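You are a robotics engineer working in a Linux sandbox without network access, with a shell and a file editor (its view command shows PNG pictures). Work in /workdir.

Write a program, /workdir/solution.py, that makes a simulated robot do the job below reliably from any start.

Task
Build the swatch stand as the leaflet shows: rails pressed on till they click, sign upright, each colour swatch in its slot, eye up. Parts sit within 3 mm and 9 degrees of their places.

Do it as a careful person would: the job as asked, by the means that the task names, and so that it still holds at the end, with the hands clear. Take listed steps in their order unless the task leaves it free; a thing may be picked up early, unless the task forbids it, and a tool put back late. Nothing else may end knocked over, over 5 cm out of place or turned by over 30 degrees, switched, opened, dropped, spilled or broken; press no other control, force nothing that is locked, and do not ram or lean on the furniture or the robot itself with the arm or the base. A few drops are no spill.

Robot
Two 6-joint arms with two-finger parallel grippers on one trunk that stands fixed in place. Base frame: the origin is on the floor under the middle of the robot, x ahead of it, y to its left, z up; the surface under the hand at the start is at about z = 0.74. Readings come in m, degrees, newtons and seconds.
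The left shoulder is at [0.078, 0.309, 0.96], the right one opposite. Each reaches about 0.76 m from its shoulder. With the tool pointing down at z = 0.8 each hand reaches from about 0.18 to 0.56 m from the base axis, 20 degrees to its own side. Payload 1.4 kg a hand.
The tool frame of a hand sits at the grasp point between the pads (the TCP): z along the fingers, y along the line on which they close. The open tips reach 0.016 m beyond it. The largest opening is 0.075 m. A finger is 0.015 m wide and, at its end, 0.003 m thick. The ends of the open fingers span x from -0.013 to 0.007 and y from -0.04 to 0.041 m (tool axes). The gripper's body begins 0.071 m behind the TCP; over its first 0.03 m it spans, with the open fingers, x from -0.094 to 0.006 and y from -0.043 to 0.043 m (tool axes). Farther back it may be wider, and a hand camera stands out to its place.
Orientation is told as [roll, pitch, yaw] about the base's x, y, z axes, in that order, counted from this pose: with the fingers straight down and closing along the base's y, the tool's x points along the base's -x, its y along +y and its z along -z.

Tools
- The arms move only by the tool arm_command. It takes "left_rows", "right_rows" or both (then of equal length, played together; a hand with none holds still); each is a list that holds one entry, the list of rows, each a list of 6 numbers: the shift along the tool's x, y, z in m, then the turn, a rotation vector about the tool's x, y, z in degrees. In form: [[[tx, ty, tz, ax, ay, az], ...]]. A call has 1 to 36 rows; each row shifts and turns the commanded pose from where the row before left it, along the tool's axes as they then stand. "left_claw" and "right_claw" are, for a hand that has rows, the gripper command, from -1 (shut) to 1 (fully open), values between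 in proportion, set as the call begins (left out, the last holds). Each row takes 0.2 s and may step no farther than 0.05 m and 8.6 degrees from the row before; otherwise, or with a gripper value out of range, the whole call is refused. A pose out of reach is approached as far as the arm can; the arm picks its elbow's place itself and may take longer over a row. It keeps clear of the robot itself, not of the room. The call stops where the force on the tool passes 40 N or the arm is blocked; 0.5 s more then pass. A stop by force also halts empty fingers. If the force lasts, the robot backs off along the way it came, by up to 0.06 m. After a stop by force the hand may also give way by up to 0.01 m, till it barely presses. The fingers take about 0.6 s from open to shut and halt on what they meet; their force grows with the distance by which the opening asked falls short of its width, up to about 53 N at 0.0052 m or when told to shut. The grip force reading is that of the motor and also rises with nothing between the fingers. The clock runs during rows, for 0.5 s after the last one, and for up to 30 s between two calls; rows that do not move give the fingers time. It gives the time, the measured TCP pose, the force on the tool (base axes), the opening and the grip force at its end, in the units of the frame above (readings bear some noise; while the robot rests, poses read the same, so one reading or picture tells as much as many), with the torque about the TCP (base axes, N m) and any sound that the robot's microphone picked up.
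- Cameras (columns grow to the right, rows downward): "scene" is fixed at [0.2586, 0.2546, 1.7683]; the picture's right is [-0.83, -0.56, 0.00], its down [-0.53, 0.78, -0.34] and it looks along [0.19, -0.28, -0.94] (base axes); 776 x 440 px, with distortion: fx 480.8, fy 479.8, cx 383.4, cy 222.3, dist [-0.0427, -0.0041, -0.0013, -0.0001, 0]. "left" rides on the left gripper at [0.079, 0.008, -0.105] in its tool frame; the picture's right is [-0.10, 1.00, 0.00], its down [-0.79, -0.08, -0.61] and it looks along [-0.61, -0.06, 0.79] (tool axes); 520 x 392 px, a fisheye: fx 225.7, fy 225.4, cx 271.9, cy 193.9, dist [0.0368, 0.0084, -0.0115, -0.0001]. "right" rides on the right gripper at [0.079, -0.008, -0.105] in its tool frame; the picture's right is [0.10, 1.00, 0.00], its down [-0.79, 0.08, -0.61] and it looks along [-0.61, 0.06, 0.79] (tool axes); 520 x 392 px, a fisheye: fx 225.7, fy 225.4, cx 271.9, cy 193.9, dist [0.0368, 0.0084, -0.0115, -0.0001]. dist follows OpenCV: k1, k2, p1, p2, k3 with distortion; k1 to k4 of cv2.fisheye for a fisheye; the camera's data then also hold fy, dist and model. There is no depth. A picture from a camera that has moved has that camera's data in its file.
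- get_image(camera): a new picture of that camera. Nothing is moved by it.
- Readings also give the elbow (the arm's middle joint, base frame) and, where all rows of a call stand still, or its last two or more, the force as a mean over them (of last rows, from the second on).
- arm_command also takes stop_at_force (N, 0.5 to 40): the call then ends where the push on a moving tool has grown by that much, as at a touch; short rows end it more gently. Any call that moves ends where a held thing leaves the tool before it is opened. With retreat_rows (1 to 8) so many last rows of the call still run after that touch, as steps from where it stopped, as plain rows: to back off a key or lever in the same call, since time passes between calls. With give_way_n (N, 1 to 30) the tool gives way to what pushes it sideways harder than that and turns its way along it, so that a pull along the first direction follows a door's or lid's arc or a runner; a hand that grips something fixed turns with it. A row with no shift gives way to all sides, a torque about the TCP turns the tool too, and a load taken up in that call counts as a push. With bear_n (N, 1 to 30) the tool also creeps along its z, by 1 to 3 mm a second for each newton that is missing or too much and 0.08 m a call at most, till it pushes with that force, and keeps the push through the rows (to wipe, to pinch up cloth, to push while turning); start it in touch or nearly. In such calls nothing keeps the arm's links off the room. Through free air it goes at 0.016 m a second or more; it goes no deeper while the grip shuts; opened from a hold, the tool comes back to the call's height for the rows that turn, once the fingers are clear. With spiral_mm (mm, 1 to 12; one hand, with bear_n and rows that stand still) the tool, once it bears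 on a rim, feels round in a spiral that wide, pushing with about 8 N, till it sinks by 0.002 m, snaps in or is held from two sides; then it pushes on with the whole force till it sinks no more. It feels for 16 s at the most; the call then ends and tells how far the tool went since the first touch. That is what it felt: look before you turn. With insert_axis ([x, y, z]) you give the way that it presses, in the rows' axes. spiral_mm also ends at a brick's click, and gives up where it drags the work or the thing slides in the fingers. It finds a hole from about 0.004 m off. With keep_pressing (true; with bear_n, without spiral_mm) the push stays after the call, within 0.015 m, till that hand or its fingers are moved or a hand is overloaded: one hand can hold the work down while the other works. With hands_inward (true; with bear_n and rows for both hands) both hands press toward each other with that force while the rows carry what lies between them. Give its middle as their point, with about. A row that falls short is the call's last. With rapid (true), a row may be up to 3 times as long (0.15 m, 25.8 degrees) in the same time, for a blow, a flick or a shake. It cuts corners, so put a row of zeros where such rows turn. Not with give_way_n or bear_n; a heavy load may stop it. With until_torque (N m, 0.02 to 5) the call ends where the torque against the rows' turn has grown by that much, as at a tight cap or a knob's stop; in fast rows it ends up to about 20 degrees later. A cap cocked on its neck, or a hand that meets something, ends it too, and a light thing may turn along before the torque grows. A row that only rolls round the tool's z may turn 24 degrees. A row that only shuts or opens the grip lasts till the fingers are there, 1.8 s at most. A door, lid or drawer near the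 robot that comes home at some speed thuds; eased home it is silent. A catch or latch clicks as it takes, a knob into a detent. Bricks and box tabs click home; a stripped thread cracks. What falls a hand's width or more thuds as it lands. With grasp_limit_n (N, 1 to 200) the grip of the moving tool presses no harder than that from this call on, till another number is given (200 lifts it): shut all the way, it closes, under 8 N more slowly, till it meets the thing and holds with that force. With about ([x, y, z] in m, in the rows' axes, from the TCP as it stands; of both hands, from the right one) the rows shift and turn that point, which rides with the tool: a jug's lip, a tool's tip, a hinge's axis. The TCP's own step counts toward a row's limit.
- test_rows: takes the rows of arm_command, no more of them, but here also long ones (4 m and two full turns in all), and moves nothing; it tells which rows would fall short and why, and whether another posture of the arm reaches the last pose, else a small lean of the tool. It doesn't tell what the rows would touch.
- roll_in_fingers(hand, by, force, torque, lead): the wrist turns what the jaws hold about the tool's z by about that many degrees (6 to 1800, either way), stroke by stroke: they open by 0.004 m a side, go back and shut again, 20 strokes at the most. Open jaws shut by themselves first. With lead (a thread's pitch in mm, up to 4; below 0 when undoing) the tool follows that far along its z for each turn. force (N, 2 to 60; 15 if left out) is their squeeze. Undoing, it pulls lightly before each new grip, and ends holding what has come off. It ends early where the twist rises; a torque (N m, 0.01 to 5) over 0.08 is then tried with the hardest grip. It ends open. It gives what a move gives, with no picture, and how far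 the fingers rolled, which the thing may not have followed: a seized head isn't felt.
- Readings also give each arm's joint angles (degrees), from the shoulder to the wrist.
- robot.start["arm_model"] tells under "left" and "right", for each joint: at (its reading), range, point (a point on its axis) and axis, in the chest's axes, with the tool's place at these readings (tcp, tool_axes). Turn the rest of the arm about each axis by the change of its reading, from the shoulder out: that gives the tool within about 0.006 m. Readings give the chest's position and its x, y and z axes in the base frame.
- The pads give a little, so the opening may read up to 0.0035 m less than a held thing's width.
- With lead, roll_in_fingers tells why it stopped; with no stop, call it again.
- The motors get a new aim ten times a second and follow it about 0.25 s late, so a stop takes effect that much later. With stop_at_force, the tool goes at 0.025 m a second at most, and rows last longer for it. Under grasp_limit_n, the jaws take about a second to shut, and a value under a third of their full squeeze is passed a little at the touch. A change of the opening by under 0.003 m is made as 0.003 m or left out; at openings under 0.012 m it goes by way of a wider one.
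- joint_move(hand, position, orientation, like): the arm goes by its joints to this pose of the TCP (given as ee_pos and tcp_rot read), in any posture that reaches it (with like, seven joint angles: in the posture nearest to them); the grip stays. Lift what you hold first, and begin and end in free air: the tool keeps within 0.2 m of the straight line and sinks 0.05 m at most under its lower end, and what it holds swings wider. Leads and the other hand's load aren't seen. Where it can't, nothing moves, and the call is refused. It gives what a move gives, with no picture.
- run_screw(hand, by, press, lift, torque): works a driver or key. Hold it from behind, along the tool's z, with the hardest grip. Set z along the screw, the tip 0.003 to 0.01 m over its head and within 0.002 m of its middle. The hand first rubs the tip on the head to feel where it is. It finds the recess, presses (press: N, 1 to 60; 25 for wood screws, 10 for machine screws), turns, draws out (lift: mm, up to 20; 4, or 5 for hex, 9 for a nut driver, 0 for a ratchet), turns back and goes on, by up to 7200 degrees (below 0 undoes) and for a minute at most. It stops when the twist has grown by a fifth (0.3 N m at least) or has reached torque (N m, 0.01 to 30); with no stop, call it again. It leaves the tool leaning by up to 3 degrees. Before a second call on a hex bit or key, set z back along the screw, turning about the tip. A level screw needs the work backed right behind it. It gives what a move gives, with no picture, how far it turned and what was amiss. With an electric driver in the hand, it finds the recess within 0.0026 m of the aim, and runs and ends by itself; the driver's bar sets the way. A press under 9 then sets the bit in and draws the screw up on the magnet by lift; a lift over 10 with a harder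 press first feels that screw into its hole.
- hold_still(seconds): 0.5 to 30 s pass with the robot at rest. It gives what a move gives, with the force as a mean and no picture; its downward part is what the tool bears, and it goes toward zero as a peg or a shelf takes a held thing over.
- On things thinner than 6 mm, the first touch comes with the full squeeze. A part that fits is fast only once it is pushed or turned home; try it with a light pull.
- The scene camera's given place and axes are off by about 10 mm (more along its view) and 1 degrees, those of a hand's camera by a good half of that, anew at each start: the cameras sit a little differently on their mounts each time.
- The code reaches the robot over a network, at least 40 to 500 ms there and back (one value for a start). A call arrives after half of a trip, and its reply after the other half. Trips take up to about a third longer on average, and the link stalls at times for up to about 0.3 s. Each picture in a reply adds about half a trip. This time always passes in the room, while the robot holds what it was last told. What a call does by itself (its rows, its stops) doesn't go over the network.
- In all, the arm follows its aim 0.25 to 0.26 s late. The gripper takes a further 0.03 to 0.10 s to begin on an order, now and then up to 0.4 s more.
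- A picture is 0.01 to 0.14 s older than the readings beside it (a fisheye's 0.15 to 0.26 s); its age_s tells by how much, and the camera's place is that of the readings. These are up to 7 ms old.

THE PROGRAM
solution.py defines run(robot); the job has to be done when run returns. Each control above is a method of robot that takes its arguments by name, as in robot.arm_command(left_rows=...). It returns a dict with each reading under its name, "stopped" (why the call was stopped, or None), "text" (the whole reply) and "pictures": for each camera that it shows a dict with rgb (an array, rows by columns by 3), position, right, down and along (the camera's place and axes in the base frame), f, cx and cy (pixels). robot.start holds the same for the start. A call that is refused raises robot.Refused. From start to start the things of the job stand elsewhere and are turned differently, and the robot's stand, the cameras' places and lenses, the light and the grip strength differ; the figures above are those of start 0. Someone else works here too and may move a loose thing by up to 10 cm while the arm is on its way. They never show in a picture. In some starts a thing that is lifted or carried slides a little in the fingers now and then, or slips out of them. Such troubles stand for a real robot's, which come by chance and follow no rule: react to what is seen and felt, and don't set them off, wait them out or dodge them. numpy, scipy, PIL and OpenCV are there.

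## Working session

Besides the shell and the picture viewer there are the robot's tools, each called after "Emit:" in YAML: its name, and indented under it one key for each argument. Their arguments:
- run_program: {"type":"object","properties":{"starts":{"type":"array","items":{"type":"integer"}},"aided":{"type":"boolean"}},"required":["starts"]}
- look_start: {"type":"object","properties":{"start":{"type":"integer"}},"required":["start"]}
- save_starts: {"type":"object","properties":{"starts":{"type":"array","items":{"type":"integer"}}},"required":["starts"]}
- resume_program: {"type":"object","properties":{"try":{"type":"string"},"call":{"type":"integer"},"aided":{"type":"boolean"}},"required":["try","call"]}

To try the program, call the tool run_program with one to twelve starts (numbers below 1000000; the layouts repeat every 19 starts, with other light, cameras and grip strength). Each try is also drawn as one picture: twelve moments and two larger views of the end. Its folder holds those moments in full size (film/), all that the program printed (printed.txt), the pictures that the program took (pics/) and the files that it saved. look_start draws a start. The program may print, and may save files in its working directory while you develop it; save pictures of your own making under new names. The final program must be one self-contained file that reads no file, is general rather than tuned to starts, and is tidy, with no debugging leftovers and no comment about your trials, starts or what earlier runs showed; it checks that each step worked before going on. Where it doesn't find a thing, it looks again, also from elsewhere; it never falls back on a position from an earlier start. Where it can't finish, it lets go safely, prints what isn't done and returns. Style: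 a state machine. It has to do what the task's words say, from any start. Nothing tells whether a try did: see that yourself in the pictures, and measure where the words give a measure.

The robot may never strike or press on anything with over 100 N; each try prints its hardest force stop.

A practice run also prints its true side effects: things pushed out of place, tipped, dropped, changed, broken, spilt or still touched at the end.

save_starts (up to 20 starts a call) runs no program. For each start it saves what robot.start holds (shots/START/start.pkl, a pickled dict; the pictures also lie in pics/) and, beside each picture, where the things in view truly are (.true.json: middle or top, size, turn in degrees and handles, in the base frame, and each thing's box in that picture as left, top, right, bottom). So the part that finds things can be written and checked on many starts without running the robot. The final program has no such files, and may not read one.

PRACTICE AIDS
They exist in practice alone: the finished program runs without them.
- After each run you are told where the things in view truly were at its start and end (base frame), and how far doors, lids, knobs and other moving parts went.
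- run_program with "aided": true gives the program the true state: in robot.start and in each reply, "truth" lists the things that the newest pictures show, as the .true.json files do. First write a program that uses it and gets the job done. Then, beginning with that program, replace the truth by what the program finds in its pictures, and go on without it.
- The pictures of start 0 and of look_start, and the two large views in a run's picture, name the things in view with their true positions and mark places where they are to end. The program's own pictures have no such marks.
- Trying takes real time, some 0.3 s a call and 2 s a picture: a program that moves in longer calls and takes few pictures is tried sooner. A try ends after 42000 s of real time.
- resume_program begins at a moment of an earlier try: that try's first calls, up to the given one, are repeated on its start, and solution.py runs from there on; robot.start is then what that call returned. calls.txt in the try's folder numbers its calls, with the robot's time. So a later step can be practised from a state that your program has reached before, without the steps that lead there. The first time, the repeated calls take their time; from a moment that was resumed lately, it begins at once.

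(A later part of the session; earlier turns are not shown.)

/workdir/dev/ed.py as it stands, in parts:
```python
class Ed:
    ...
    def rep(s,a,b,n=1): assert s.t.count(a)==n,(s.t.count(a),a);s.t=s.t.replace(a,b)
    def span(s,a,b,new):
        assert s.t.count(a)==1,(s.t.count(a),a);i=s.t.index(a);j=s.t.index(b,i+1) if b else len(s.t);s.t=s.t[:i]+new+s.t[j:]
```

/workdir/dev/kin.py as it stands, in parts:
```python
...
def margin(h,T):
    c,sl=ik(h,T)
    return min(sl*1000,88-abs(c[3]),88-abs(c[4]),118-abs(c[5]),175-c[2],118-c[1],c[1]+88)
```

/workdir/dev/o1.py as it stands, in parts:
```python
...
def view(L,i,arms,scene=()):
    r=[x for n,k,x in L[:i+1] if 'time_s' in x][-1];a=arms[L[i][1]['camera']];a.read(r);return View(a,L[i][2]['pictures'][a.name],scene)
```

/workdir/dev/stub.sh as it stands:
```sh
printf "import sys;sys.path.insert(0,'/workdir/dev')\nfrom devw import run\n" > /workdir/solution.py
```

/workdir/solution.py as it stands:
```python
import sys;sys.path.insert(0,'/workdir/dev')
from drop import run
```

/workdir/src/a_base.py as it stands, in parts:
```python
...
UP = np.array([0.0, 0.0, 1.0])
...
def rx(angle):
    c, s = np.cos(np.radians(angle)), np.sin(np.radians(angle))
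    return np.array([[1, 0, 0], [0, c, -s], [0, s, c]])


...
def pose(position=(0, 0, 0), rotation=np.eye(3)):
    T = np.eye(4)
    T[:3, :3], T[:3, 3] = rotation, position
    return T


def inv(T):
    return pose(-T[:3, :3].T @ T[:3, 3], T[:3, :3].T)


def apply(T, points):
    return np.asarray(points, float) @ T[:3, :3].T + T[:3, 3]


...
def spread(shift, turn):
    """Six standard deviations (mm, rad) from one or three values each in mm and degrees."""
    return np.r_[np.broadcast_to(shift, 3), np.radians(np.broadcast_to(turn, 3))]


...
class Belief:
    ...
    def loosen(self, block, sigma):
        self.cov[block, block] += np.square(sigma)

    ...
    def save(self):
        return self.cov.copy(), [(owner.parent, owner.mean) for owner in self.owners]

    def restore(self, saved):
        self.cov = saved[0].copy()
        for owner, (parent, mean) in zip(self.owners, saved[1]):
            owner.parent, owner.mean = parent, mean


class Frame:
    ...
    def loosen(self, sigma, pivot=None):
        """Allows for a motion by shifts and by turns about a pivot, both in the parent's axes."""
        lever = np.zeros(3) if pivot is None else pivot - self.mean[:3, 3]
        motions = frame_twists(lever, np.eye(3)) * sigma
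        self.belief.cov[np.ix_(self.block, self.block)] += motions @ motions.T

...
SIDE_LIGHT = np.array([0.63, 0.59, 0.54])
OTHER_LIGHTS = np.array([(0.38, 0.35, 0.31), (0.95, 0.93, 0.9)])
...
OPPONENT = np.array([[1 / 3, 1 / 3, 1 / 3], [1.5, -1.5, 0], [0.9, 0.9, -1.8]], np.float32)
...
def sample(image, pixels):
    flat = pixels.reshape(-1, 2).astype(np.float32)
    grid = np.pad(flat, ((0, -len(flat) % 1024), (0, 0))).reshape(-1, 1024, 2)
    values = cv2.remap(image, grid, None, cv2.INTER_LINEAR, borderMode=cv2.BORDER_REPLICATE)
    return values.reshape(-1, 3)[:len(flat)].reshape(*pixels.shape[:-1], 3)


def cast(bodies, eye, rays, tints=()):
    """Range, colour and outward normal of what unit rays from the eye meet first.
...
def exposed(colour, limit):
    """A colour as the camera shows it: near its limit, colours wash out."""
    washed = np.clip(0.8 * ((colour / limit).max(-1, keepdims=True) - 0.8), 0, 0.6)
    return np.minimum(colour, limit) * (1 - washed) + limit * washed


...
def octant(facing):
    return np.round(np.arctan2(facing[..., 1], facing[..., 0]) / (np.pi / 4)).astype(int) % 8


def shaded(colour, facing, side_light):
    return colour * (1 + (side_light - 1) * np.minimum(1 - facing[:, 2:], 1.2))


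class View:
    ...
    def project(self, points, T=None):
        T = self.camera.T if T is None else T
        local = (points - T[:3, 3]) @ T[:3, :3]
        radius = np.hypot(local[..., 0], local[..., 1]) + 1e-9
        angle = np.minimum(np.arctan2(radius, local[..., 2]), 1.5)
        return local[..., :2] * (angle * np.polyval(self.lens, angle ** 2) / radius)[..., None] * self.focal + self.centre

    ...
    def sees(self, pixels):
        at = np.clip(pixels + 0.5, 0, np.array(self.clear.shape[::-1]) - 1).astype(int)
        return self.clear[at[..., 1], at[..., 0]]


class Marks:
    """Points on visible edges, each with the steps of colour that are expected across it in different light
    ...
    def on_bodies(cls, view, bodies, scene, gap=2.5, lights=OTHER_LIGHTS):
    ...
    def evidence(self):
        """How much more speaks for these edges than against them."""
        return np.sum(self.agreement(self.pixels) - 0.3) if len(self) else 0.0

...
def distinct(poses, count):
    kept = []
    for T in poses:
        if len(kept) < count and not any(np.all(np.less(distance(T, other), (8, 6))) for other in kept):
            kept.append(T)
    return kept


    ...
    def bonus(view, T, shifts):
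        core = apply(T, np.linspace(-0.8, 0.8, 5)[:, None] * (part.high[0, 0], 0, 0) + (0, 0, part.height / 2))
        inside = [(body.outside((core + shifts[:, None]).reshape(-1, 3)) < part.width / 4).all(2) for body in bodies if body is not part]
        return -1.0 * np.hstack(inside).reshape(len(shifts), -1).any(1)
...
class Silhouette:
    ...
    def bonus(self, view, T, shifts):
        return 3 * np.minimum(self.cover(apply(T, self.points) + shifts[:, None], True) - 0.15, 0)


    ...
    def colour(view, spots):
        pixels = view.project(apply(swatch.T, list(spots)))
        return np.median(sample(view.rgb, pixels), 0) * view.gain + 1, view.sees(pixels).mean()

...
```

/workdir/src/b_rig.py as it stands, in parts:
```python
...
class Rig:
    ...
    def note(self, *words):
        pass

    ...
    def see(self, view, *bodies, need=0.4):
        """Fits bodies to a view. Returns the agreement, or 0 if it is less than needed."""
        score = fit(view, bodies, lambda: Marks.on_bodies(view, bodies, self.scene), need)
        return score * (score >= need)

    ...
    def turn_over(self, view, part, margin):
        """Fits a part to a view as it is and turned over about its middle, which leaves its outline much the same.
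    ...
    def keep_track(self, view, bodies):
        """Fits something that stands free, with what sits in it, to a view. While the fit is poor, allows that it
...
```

View /workdir/v/a.png

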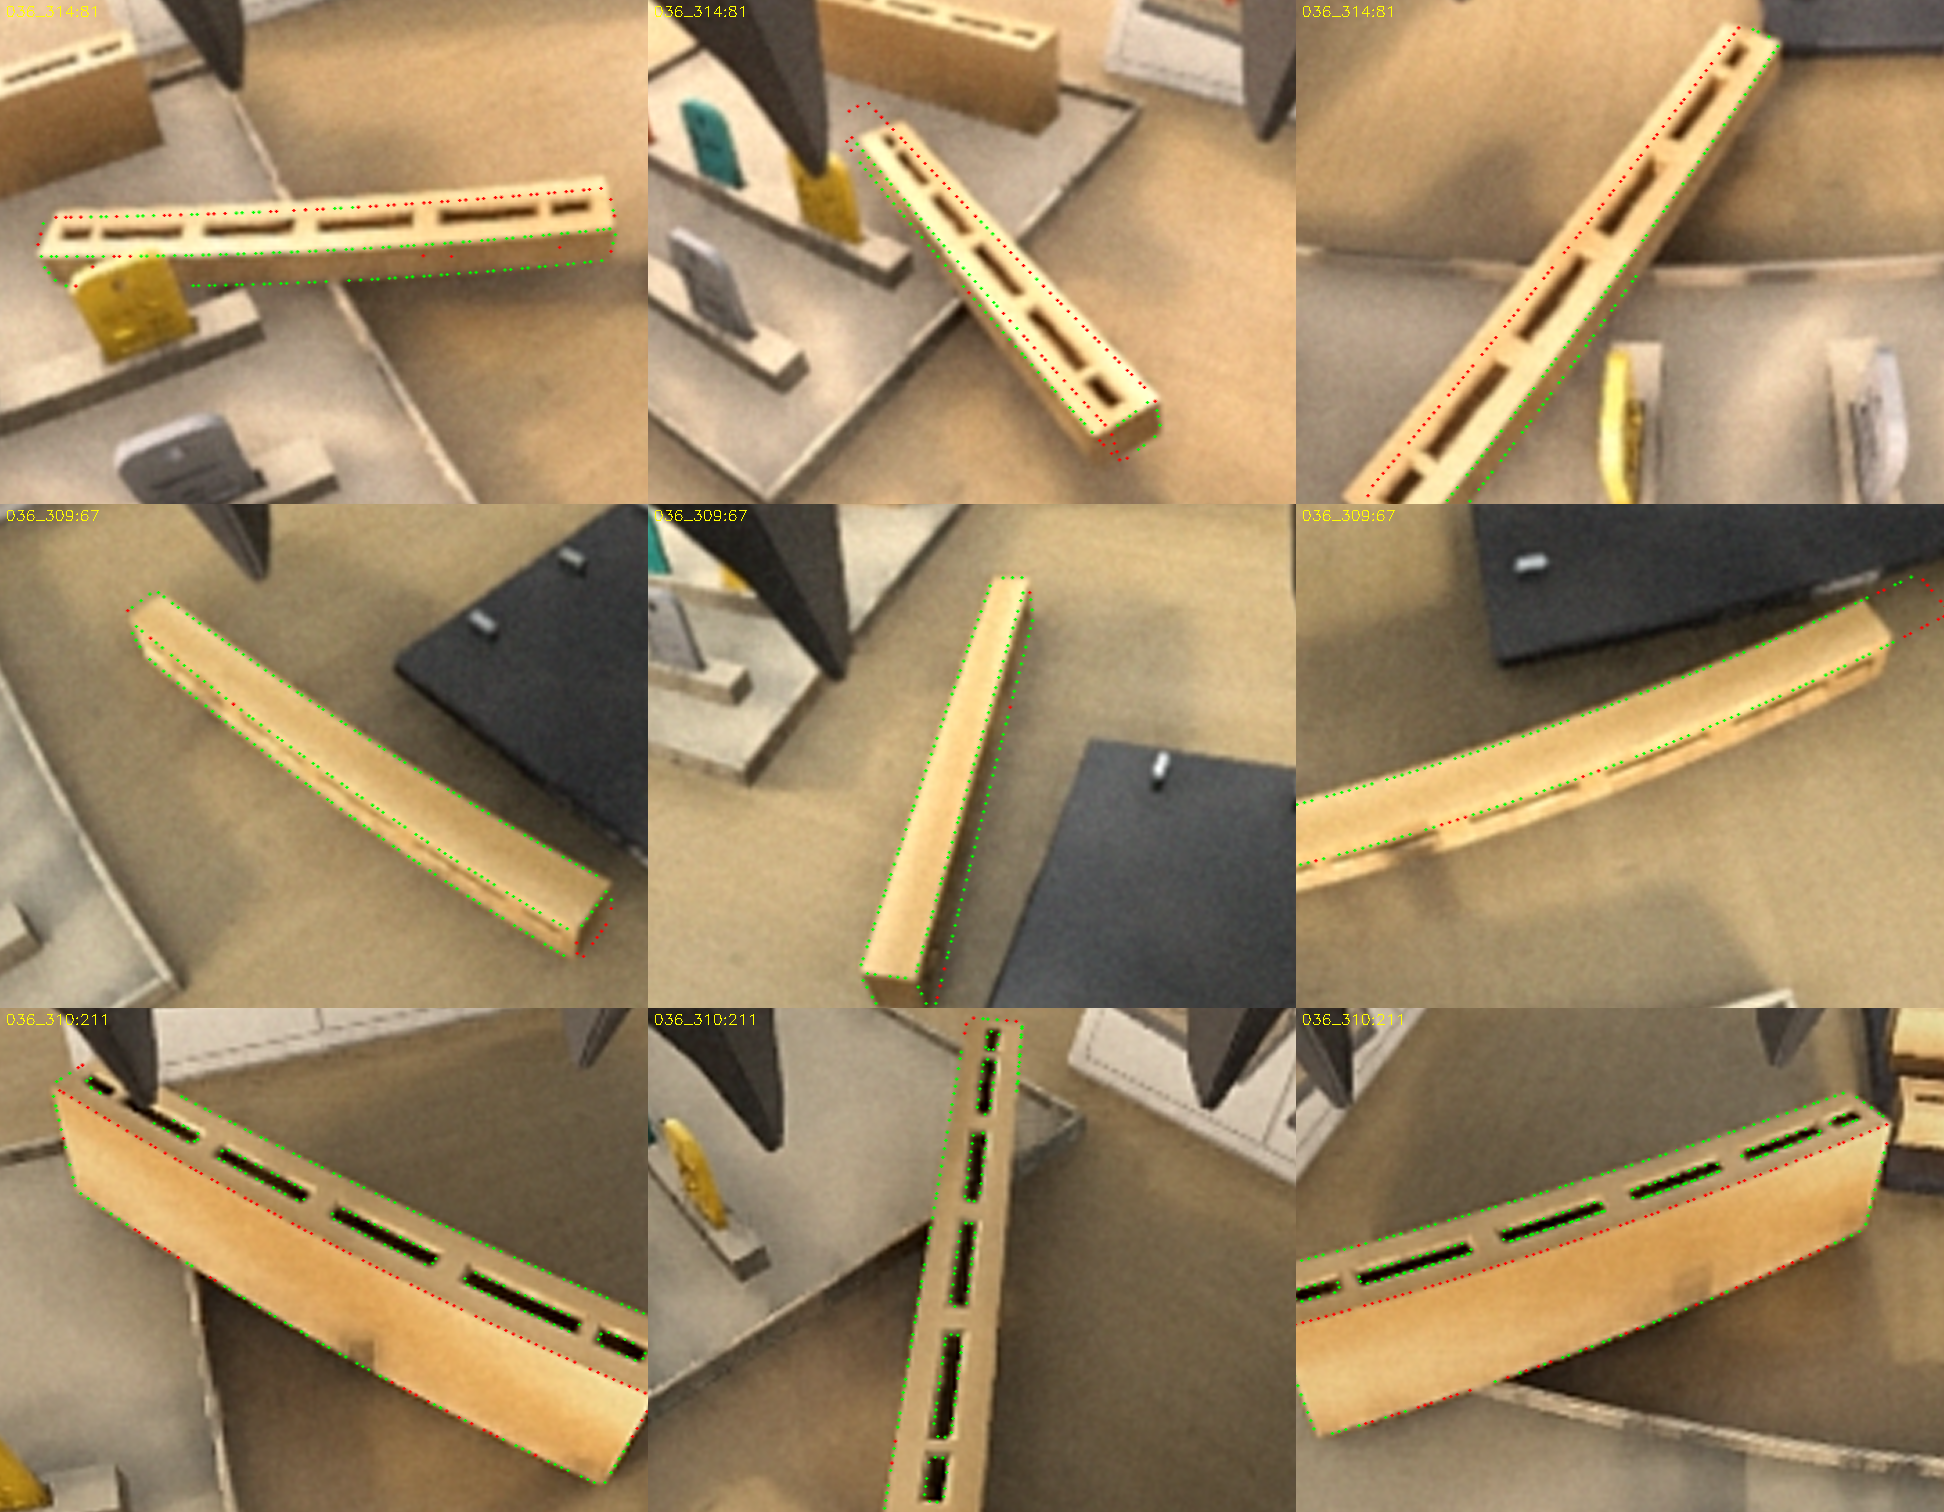

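View /workdir/v/a.png

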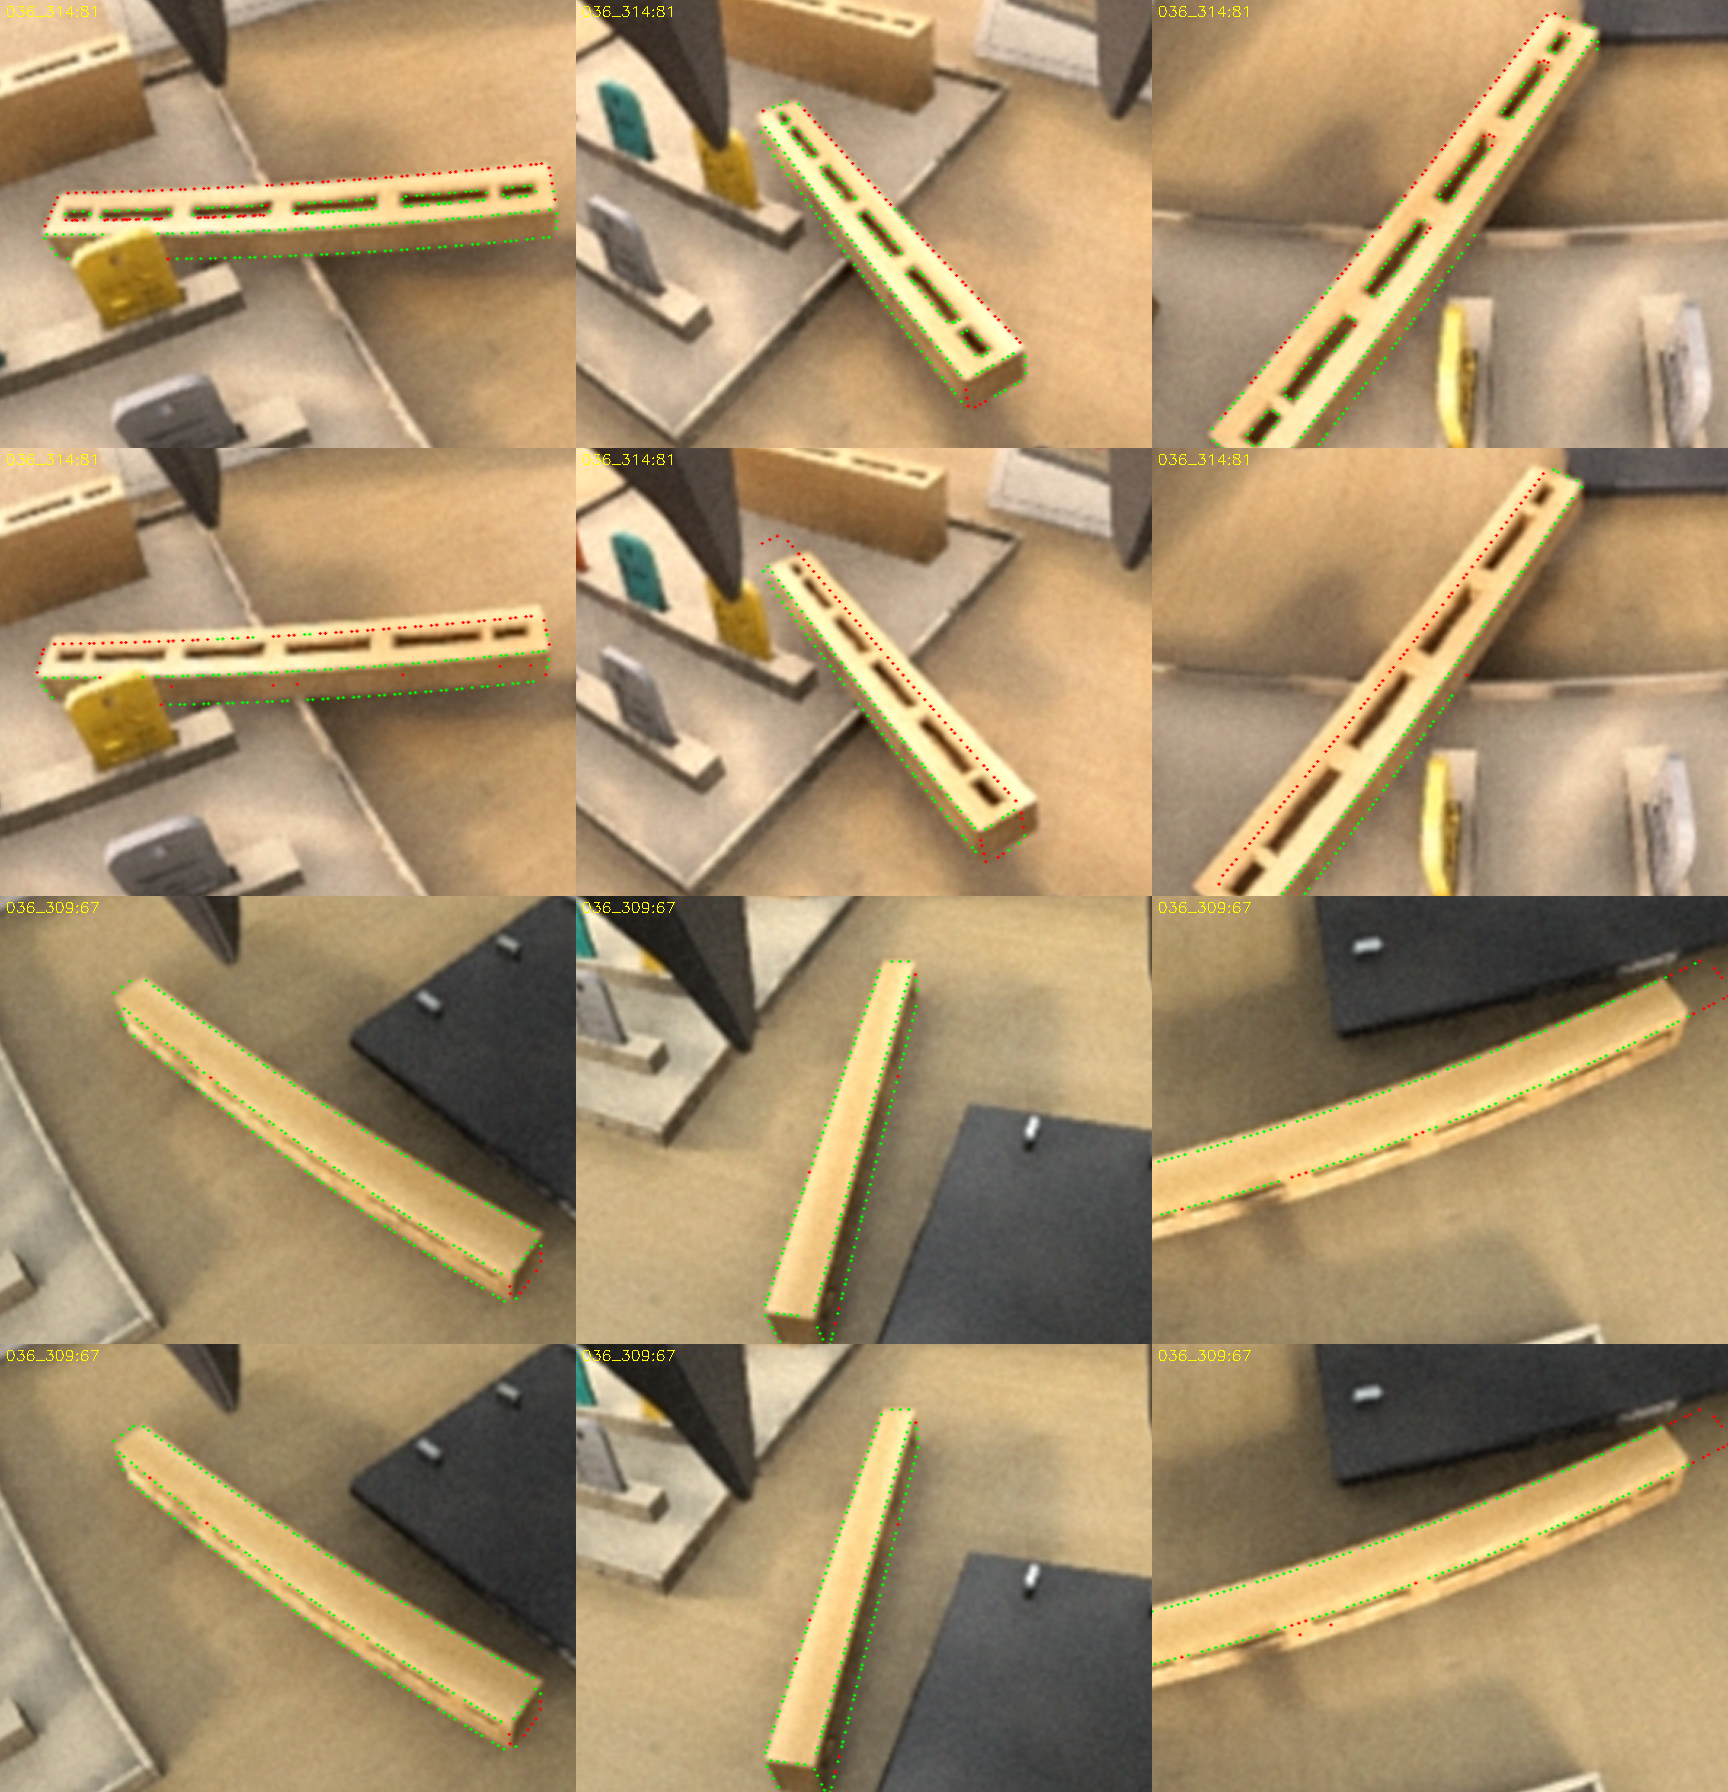

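```bash
cd /workdir; cp -r src v/src_037pre; export PYTHONPATH=dev OMP_NUM_THREADS=1; python3 - <<'E'
from ed import Ed
with Ed('a_base') as e:
    e.rep('''    looks = [[colour * SIDE_LIGHT ** shade for shade in (0, 0.5, 1, 1.5)] for colour in (part.colour[0], known)]
    looks[0].append(exposed(part.colour[0], 255 * view.gain))
    own, other = (np.min([np.linalg.norm(np.log((seen + 20) / (look + 20)) @ OPPONENT.T / (3, 1, 1), axis=1) for look in some], 0)
                  for some in looks)
''','''    own, other = (np.min([np.linalg.norm(np.log((seen + 20) / (np.minimum(colour * light, 255 * view.gain) + 20)) @ OPPONENT.T / (3, 1, 1), axis=1)
                          for light in (SUNLIGHT, *SIDE_LIGHT ** np.c_[0:2:0.5])], 0) for colour in (part.colour[0], known))
''')
    e.rep('''OTHER_LIGHTS = np.array([(0.38, 0.35, 0.31), (0.95, 0.93, 0.9)])
''','''OTHER_LIGHTS = np.array([(0.38, 0.35, 0.31), (1.15, 1.13, 1.1)])
SUNLIGHT = 1.25
''')
    e.rep('''    def on_bodies(cls, view, bodies, scene, gap=2.5, lights=OTHER_LIGHTS):''','''    def on_bodies(cls, view, bodies, scene, gap=2.5, any_light=True):''')
    e.rep('''        lights = [view.sides[octant(facing)], *lights]
        colours = np.stack([shaded(colour, facing, light) for light in lights], 1).reshape(-1, 4, len(lights), 3)
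''','''        looks = [shaded(colour, facing, view.sides[octant(facing)])]
        if any_light:
            in_front = reach < np.linalg.norm(marks.points - eye, axis=1).repeat(4) + 8
            looks += [looks[0] * SUNLIGHT ** in_front[:, None], *(shaded(colour, facing, light) for light in OTHER_LIGHTS)]
        colours = np.stack(looks, 1).reshape(-1, 4, len(looks), 3)
''')
    e.rep('gap=5, lights=())','gap=5, any_light=False)')
    e.rep('''belief.save(), need, None
    for T in distinct(guesses, len(guesses)):''','''belief.save(), 0, None
    for T in distinct(guesses, len(guesses)):''')
    e.rep('''        score = sum(each.score() * len(each) for each in marks) / (sum(map(len, marks)) + 10)
        score += np.sum(bonus(views[0], body.T, np.zeros((1, 3))))
        if score > best:
            best, result = score, (body.T, inv(camera.T) @ body.T)
''','''        count = sum(map(len, marks))
        score = sum(each.score() * len(each) for each in marks) / (count + 10) + np.sum(bonus(views[0], body.T, np.zeros((1, 3))))
        if score > need and (score - 0.2) * np.sqrt(count) > best:
            best, result = (score - 0.2) * np.sqrt(count), (body.T, inv(camera.T) @ body.T, score)
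''')
    e.rep('''close=view is views[0])
    return best
''','''close=view is views[0])
    return result[2]
''')
    e.rep('''def swatch_contrast(''','''def slots_agree(view, rail, scene):
    """Whether the face that a rail turns to the camera, its top or its underside, shows slots or none as it should.
    None if that cannot be told."""
    eye = view.camera.T[:3, 3]
    top = apply(inv(rail.T), eye)[2] > rail.height / 2
    spots = apply(rail.T, [[(x, y, rail.height * top) for y in range(-9, 10)] for x in range(-74, 75, 3)])
    pixels, ranges = view.project(spots), np.linalg.norm(spots[:, 9] - eye, axis=1)
    rays = (spots[:, 9] - eye) / ranges[:, None]
    shows = view.sees(pixels).all(1) & (np.abs(rays @ rail.T[:3, 2]) > ranges / 600) & (cast(scene, eye, rays)[0] > ranges - 3)
    if shows.sum() < 12:
        return None
    bright = sample(view.rgb, pixels[shows]).mean(-1) + 10
    flanks = np.minimum(np.maximum.accumulate(bright, 1), np.maximum.accumulate(bright[:, ::-1], 1)[:, ::-1])
    dips = (bright / flanks).min(1)
    return top if np.median(dips) < 0.75 else not top if np.percentile(dips, 25) > 0.9 else None


def swatch_contrast(''')
with Ed('b_rig') as e:
    e.span('    def turn_over(','    def keep_track(','''    def turn_over(self, view, part, margin):
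        """Turns a part over about its middle, which leaves its outline much the same, if a rail's slots ask for that
        or if it explains more edges by a margin. Returns whether it did."""
        start, results = self.belief.save(), []
        agree = slots_agree(view, part, self.scene) if part.kind == "rail" else None
        for turned in (False, True) if agree is None else (not agree,):
            if turned:
                part.mean = part.mean @ pose(part.height * UP, rx(180))
            part.loosen(spread(1, 1))
            if self.see(view, part, need=0.5) or agree is not None:
                results.append((Marks.on_bodies(view, [part], self.scene).evidence() - margin * turned, turned, self.belief.save()))
            self.belief.restore(start)
        self.note("turn", agree, [r[:2] for r in results])
        _, turned, result = max(results, key=lambda result: result[0], default=(0, False, start))
        self.belief.restore(result)
        return turned

''')
E
cat dev/ed.py; grep -n "def turn_over" -A22 src/b_rig.py | tail -8; grep -n "def hunt\|_hunt\|choose" dev/devw.py
```

```text
class Ed:
    def __init__(s,n): s.p=f'/workdir/src/{n}.py';s.t=open(s.p).read()
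    def __enter__(s): return s
    def __exit__(s,e,*a):
        if not e: compile(s.t,s.p,'exec');open(s.p,'w').write(s.t)
    def rep(s,a,b,n=1): assert s.t.count(a)==n,(s.t.count(a),a);s.t=s.t.replace(a,b)
    def span(s,a,b,new):
        assert s.t.count(a)==1,(s.t.count(a),a);i=s.t.index(a);j=s.t.index(b,i+1) if b else len(s.t);s.t=s.t[:i]+new+s.t[j:]
283-        return turned
284-
285-    def keep_track(self, view, bodies):
286-        """Fits something that stands free, with what sits in it, to a view. While the fit is poor, allows that it
287-        was pushed, that the arm is off, and that it stands elsewhere. Raises Trouble if it does, or is not found."""
288-        body, start, before = bodies[0], self.belief.save(), bodies[0].T
289-        best, result = 0.0, None
290-        for doubt in (None, "pushed", "arm", "moved"):
26:_fit=a_base.fit;_hunt=a_base.choose;depth=[0]
35:def hunt(views,body,scene,*a,**k):
37:    try: q=_hunt(views,body,scene,*a,**k)
43:for m in(a_base,b_rig,c_job): m.fit=fit;m.choose=hunt
```

```bash
sleep 570; cat /tmp/l0.txt /tmp/l1.txt | wc -l
```

```text
83
```

```bash
sleep 540; cat /tmp/l0.txt /tmp/l1.txt | wc -l; sort /tmp/l0.txt /tmp/l1.txt | awk '{ok=($3=="FOUND" && substr($4,2)+0>=0.76 && substr($5,2)+0>0.2); if(!ok) print; else n++} END{print n" good"}'; grep FOUND /tmp/l?.txt | grep -E "off [0-9]{3}|off [7-9][0-9]"
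```

```text
100
032_303:139 low  FOUND e0.88 c0.17 off 64/-4 dist 47 12s
032_305:134 midd none dist 292 14s
032_305:141 midd none dist 292 14s
032_305:176 midd none dist 320 13s
032_305:187 midd none dist 353 10s
032_305:206 midd none dist 334 12s
036_227:084 low  none dist 199 11s
036_227:092 low  none dist 325 14s
036_227:099 low  none dist 325 10s
036_227:106 low  none dist 625 7s
036_227:113 low  none dist 625 11s
036_227:203 low  none dist 327 9s
036_227:210 low  none dist 627 7s
036_227:217 low  none dist 627 11s
036_227:274 midd FOUND e0.70 c0.24 off 38/-4 dist 36 6s
036_305:184 high FOUND e0.73 c0.55 5s
036_309:067 low  FOUND e0.69 c0.68 off 11/-1 dist 55 11s
036_310:169 high FOUND e0.74 c0.30 17s
036_310:176 high none 20s
036_314:081 low  none dist 53 14s
036_314:088 low  none dist 186 17s
036_314:095 low  FOUND e0.75 c0.16 off 11/-2 dist 114 14s
036_314:102 low  none dist 186 17s
036_314:109 low  none dist 177 13s
036_314:117 low  none dist 486 14s
036_314:124 low  none dist 486 13s
036_314:132 low  none dist 53 14s
036_314:183 low  none dist 53 17s
72 good
```

View /workdir/v/a.png

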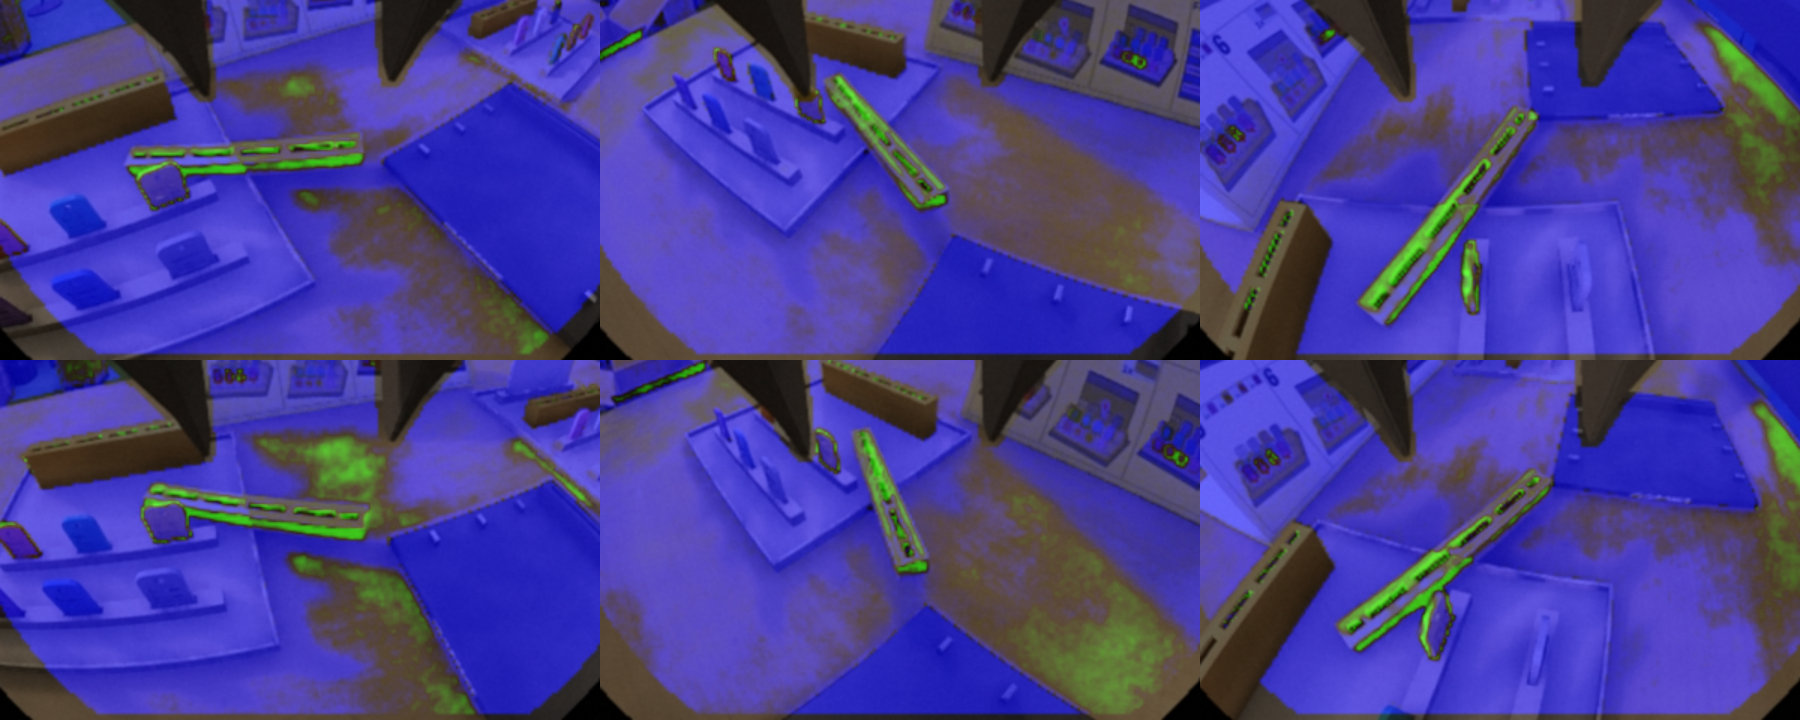

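```bash
sleep 280; cat /tmp/l0.txt /tmp/l1.txt | wc -l; sort /tmp/l0.txt /tmp/l1.txt | awk '{ok=($4=="FOUND" && substr($3,2)+0>=0.76); if(!ok) print; else n++} END{print n" good"}'; grep FOUND /tmp/l?.txt | grep -E "off [0-9]{3}|off [7-9][0-9]"
```

```text
100
032_305:126 midd q0.73 FOUND e0.80 c0.37 off 14/0 dist 223 15s
032_305:134 midd q0.34 FOUND e0.78 c0.04 off 377/-86 dist 292 14s
032_305:141 midd q0.00 none dist 292 14s
032_305:176 midd q0.43 FOUND e0.56 c0.18 off 392/-87 dist 320 13s
032_305:187 midd q0.38 FOUND e0.53 c-0.01 off 390/-87 dist 353 12s
032_305:206 midd q0.63 FOUND e0.70 c0.17 off 393/-86 dist 334 12s
036_227:084 low  q0.00 none dist 199 13s
036_227:092 low  q0.00 none dist 325 15s
036_227:099 low  q0.00 none dist 325 11s
036_227:106 low  q0.47 FOUND e0.84 c0.03 off 648/-1 dist 625 8s
036_227:113 low  q0.00 none dist 625 12s
036_227:203 low  q0.00 none dist 327 10s
036_227:210 low  q0.00 none dist 627 7s
036_227:217 low  q0.00 none dist 627 11s
036_305:184 high q0.74 FOUND e0.73 c0.55 6s
036_309:067 low  q0.66 FOUND e0.69 c0.72 off 11/-1 dist 55 11s
036_310:169 high q0.73 FOUND e0.74 c0.33 16s
036_310:176 high q0.31 FOUND e0.32 c0.17 16s
036_314:081 low  q0.42 FOUND e0.73 c0.02 off 13/-2 dist 53 14s
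036_314:088 low  q0.00 none dist 186 19s
036_314:095 low  q0.75 FOUND e0.75 c0.18 off 11/-2 dist 114 13s
036_314:102 low  q0.00 none dist 186 12s
036_314:109 low  q0.00 none dist 177 13s
036_314:117 low  q0.00 none dist 486 11s
036_314:124 low  q0.00 none dist 486 12s
036_314:132 low  q0.00 none dist 53 16s
036_314:183 low  q0.56 FOUND e0.73 c0.06 off 13/-2 dist 53 15s
73 good
/tmp/l0.txt:032_305:187 midd q0.38 FOUND e0.53 c-0.01 off 390/-87 dist 353 12s
/tmp/l0.txt:036_227:106 low  q0.47 FOUND e0.84 c0.03 off 648/-1 dist 625 8s
/tmp/l1.txt:032_305:134 midd q0.34 FOUND e0.78 c0.04 off 377/-86 dist 292 14s
/tmp/l1.txt:032_305:176 midd q0.43 FOUND e0.56 c0.18 off 392/-87 dist 320 13s
/tmp/l1.txt:032_305:206 midd q0.63 FOUND e0.70 c0.17 off 393/-86 dist 334 12s
```

View /workdir/v/a.png

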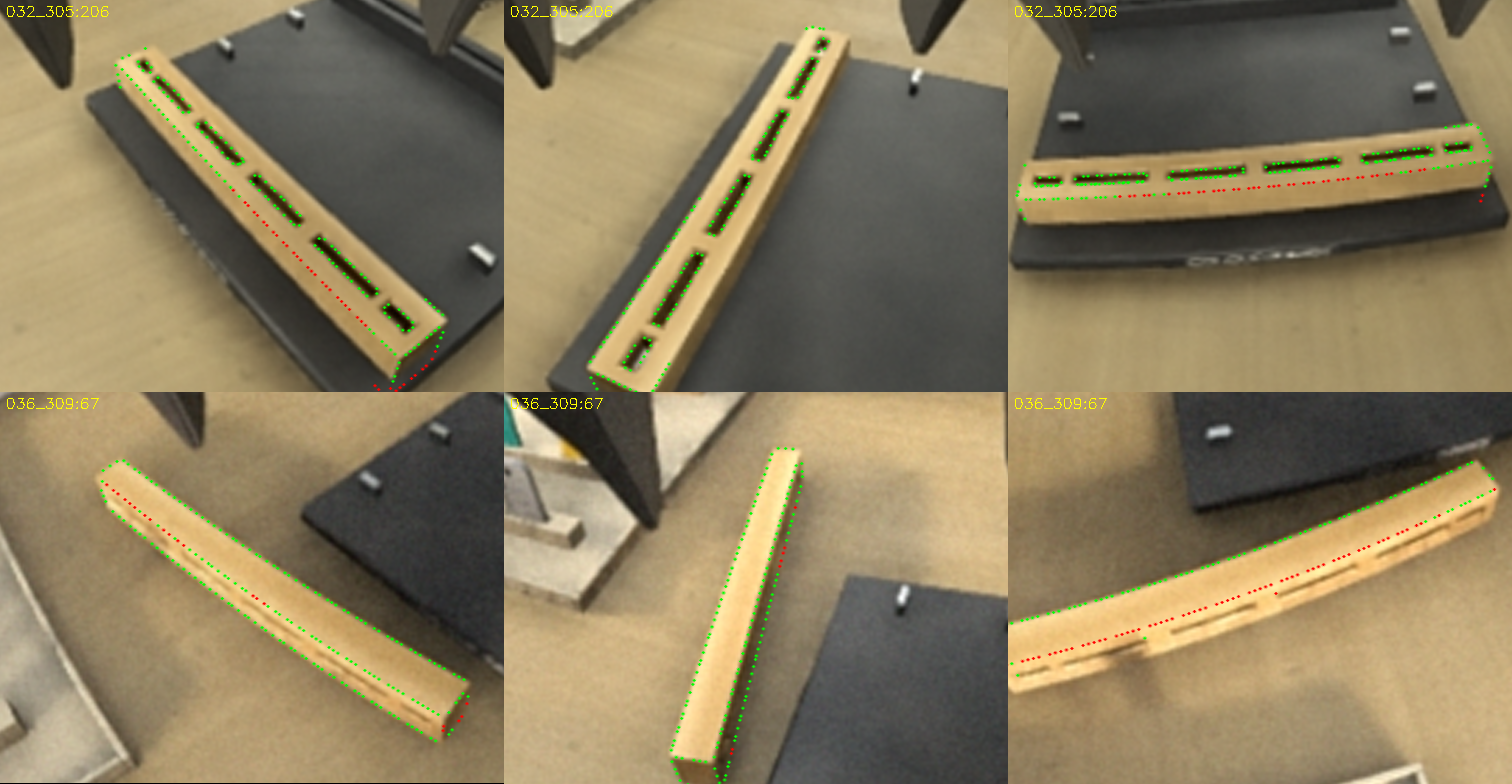

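View /workdir/v/a.png

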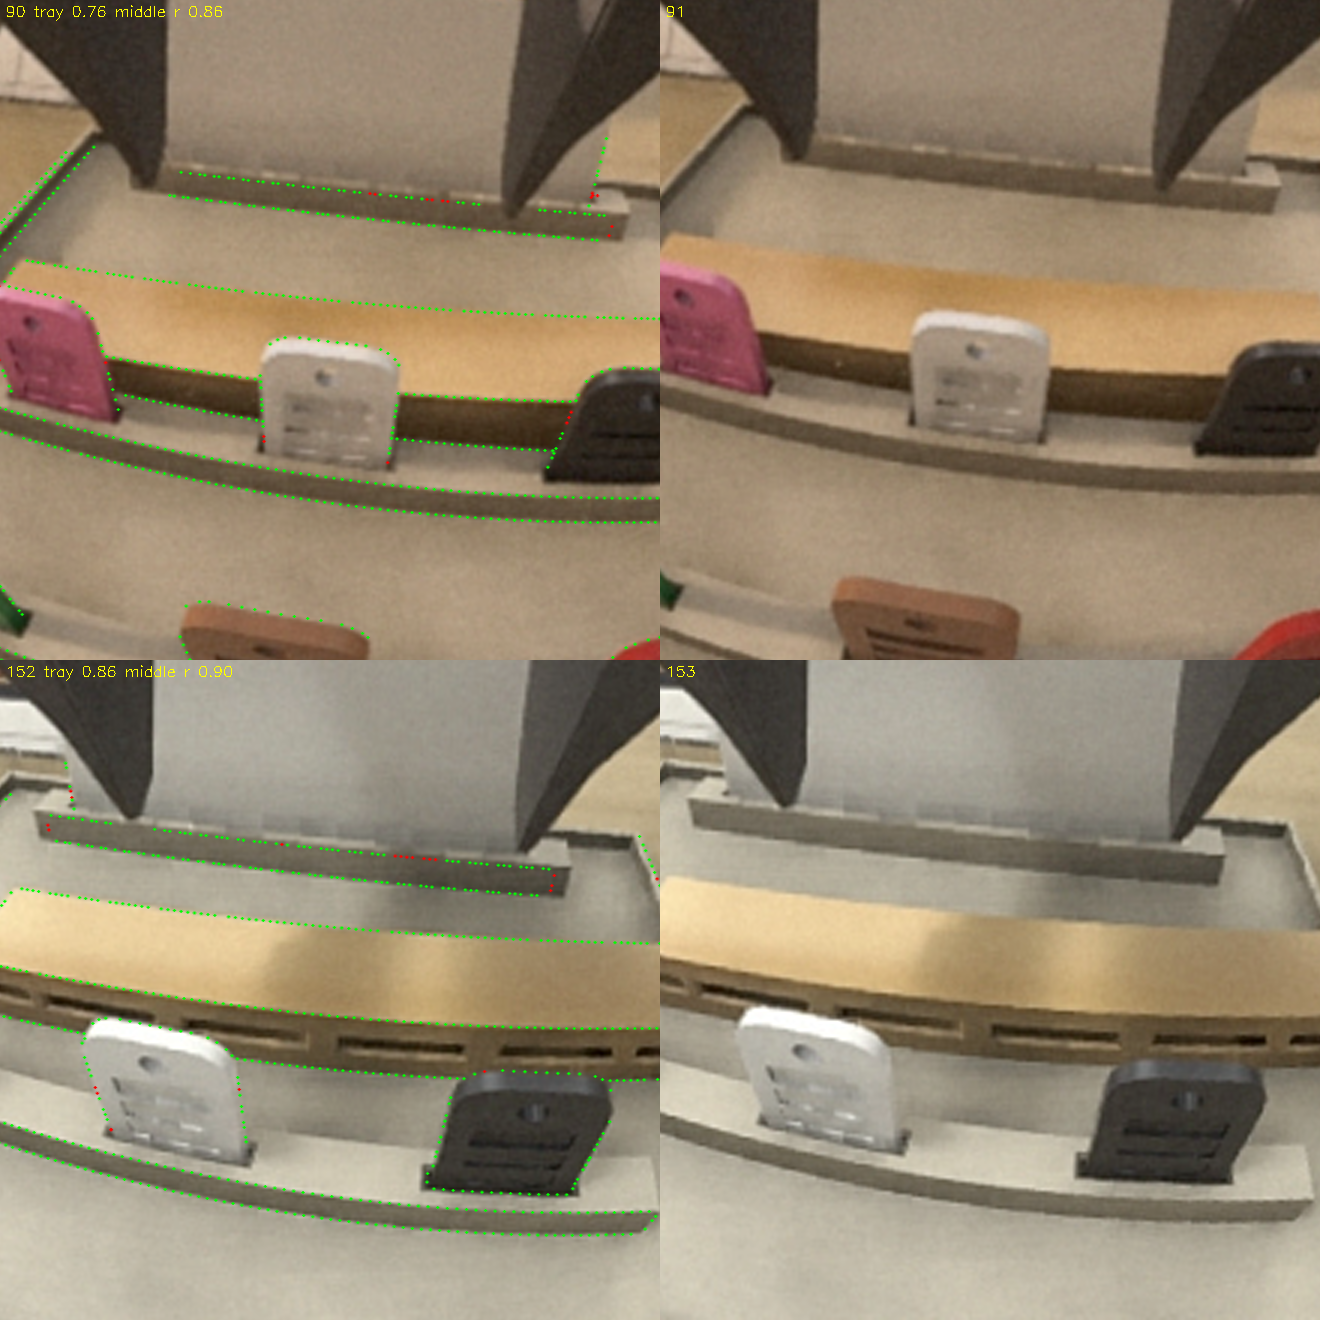

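```bash
cd /workdir; cp -r src v/src_037; sh dev/stub.sh; cat solution.py
```

```text
import sys;sys.path.insert(0,'/workdir/dev')
from devw import run
```

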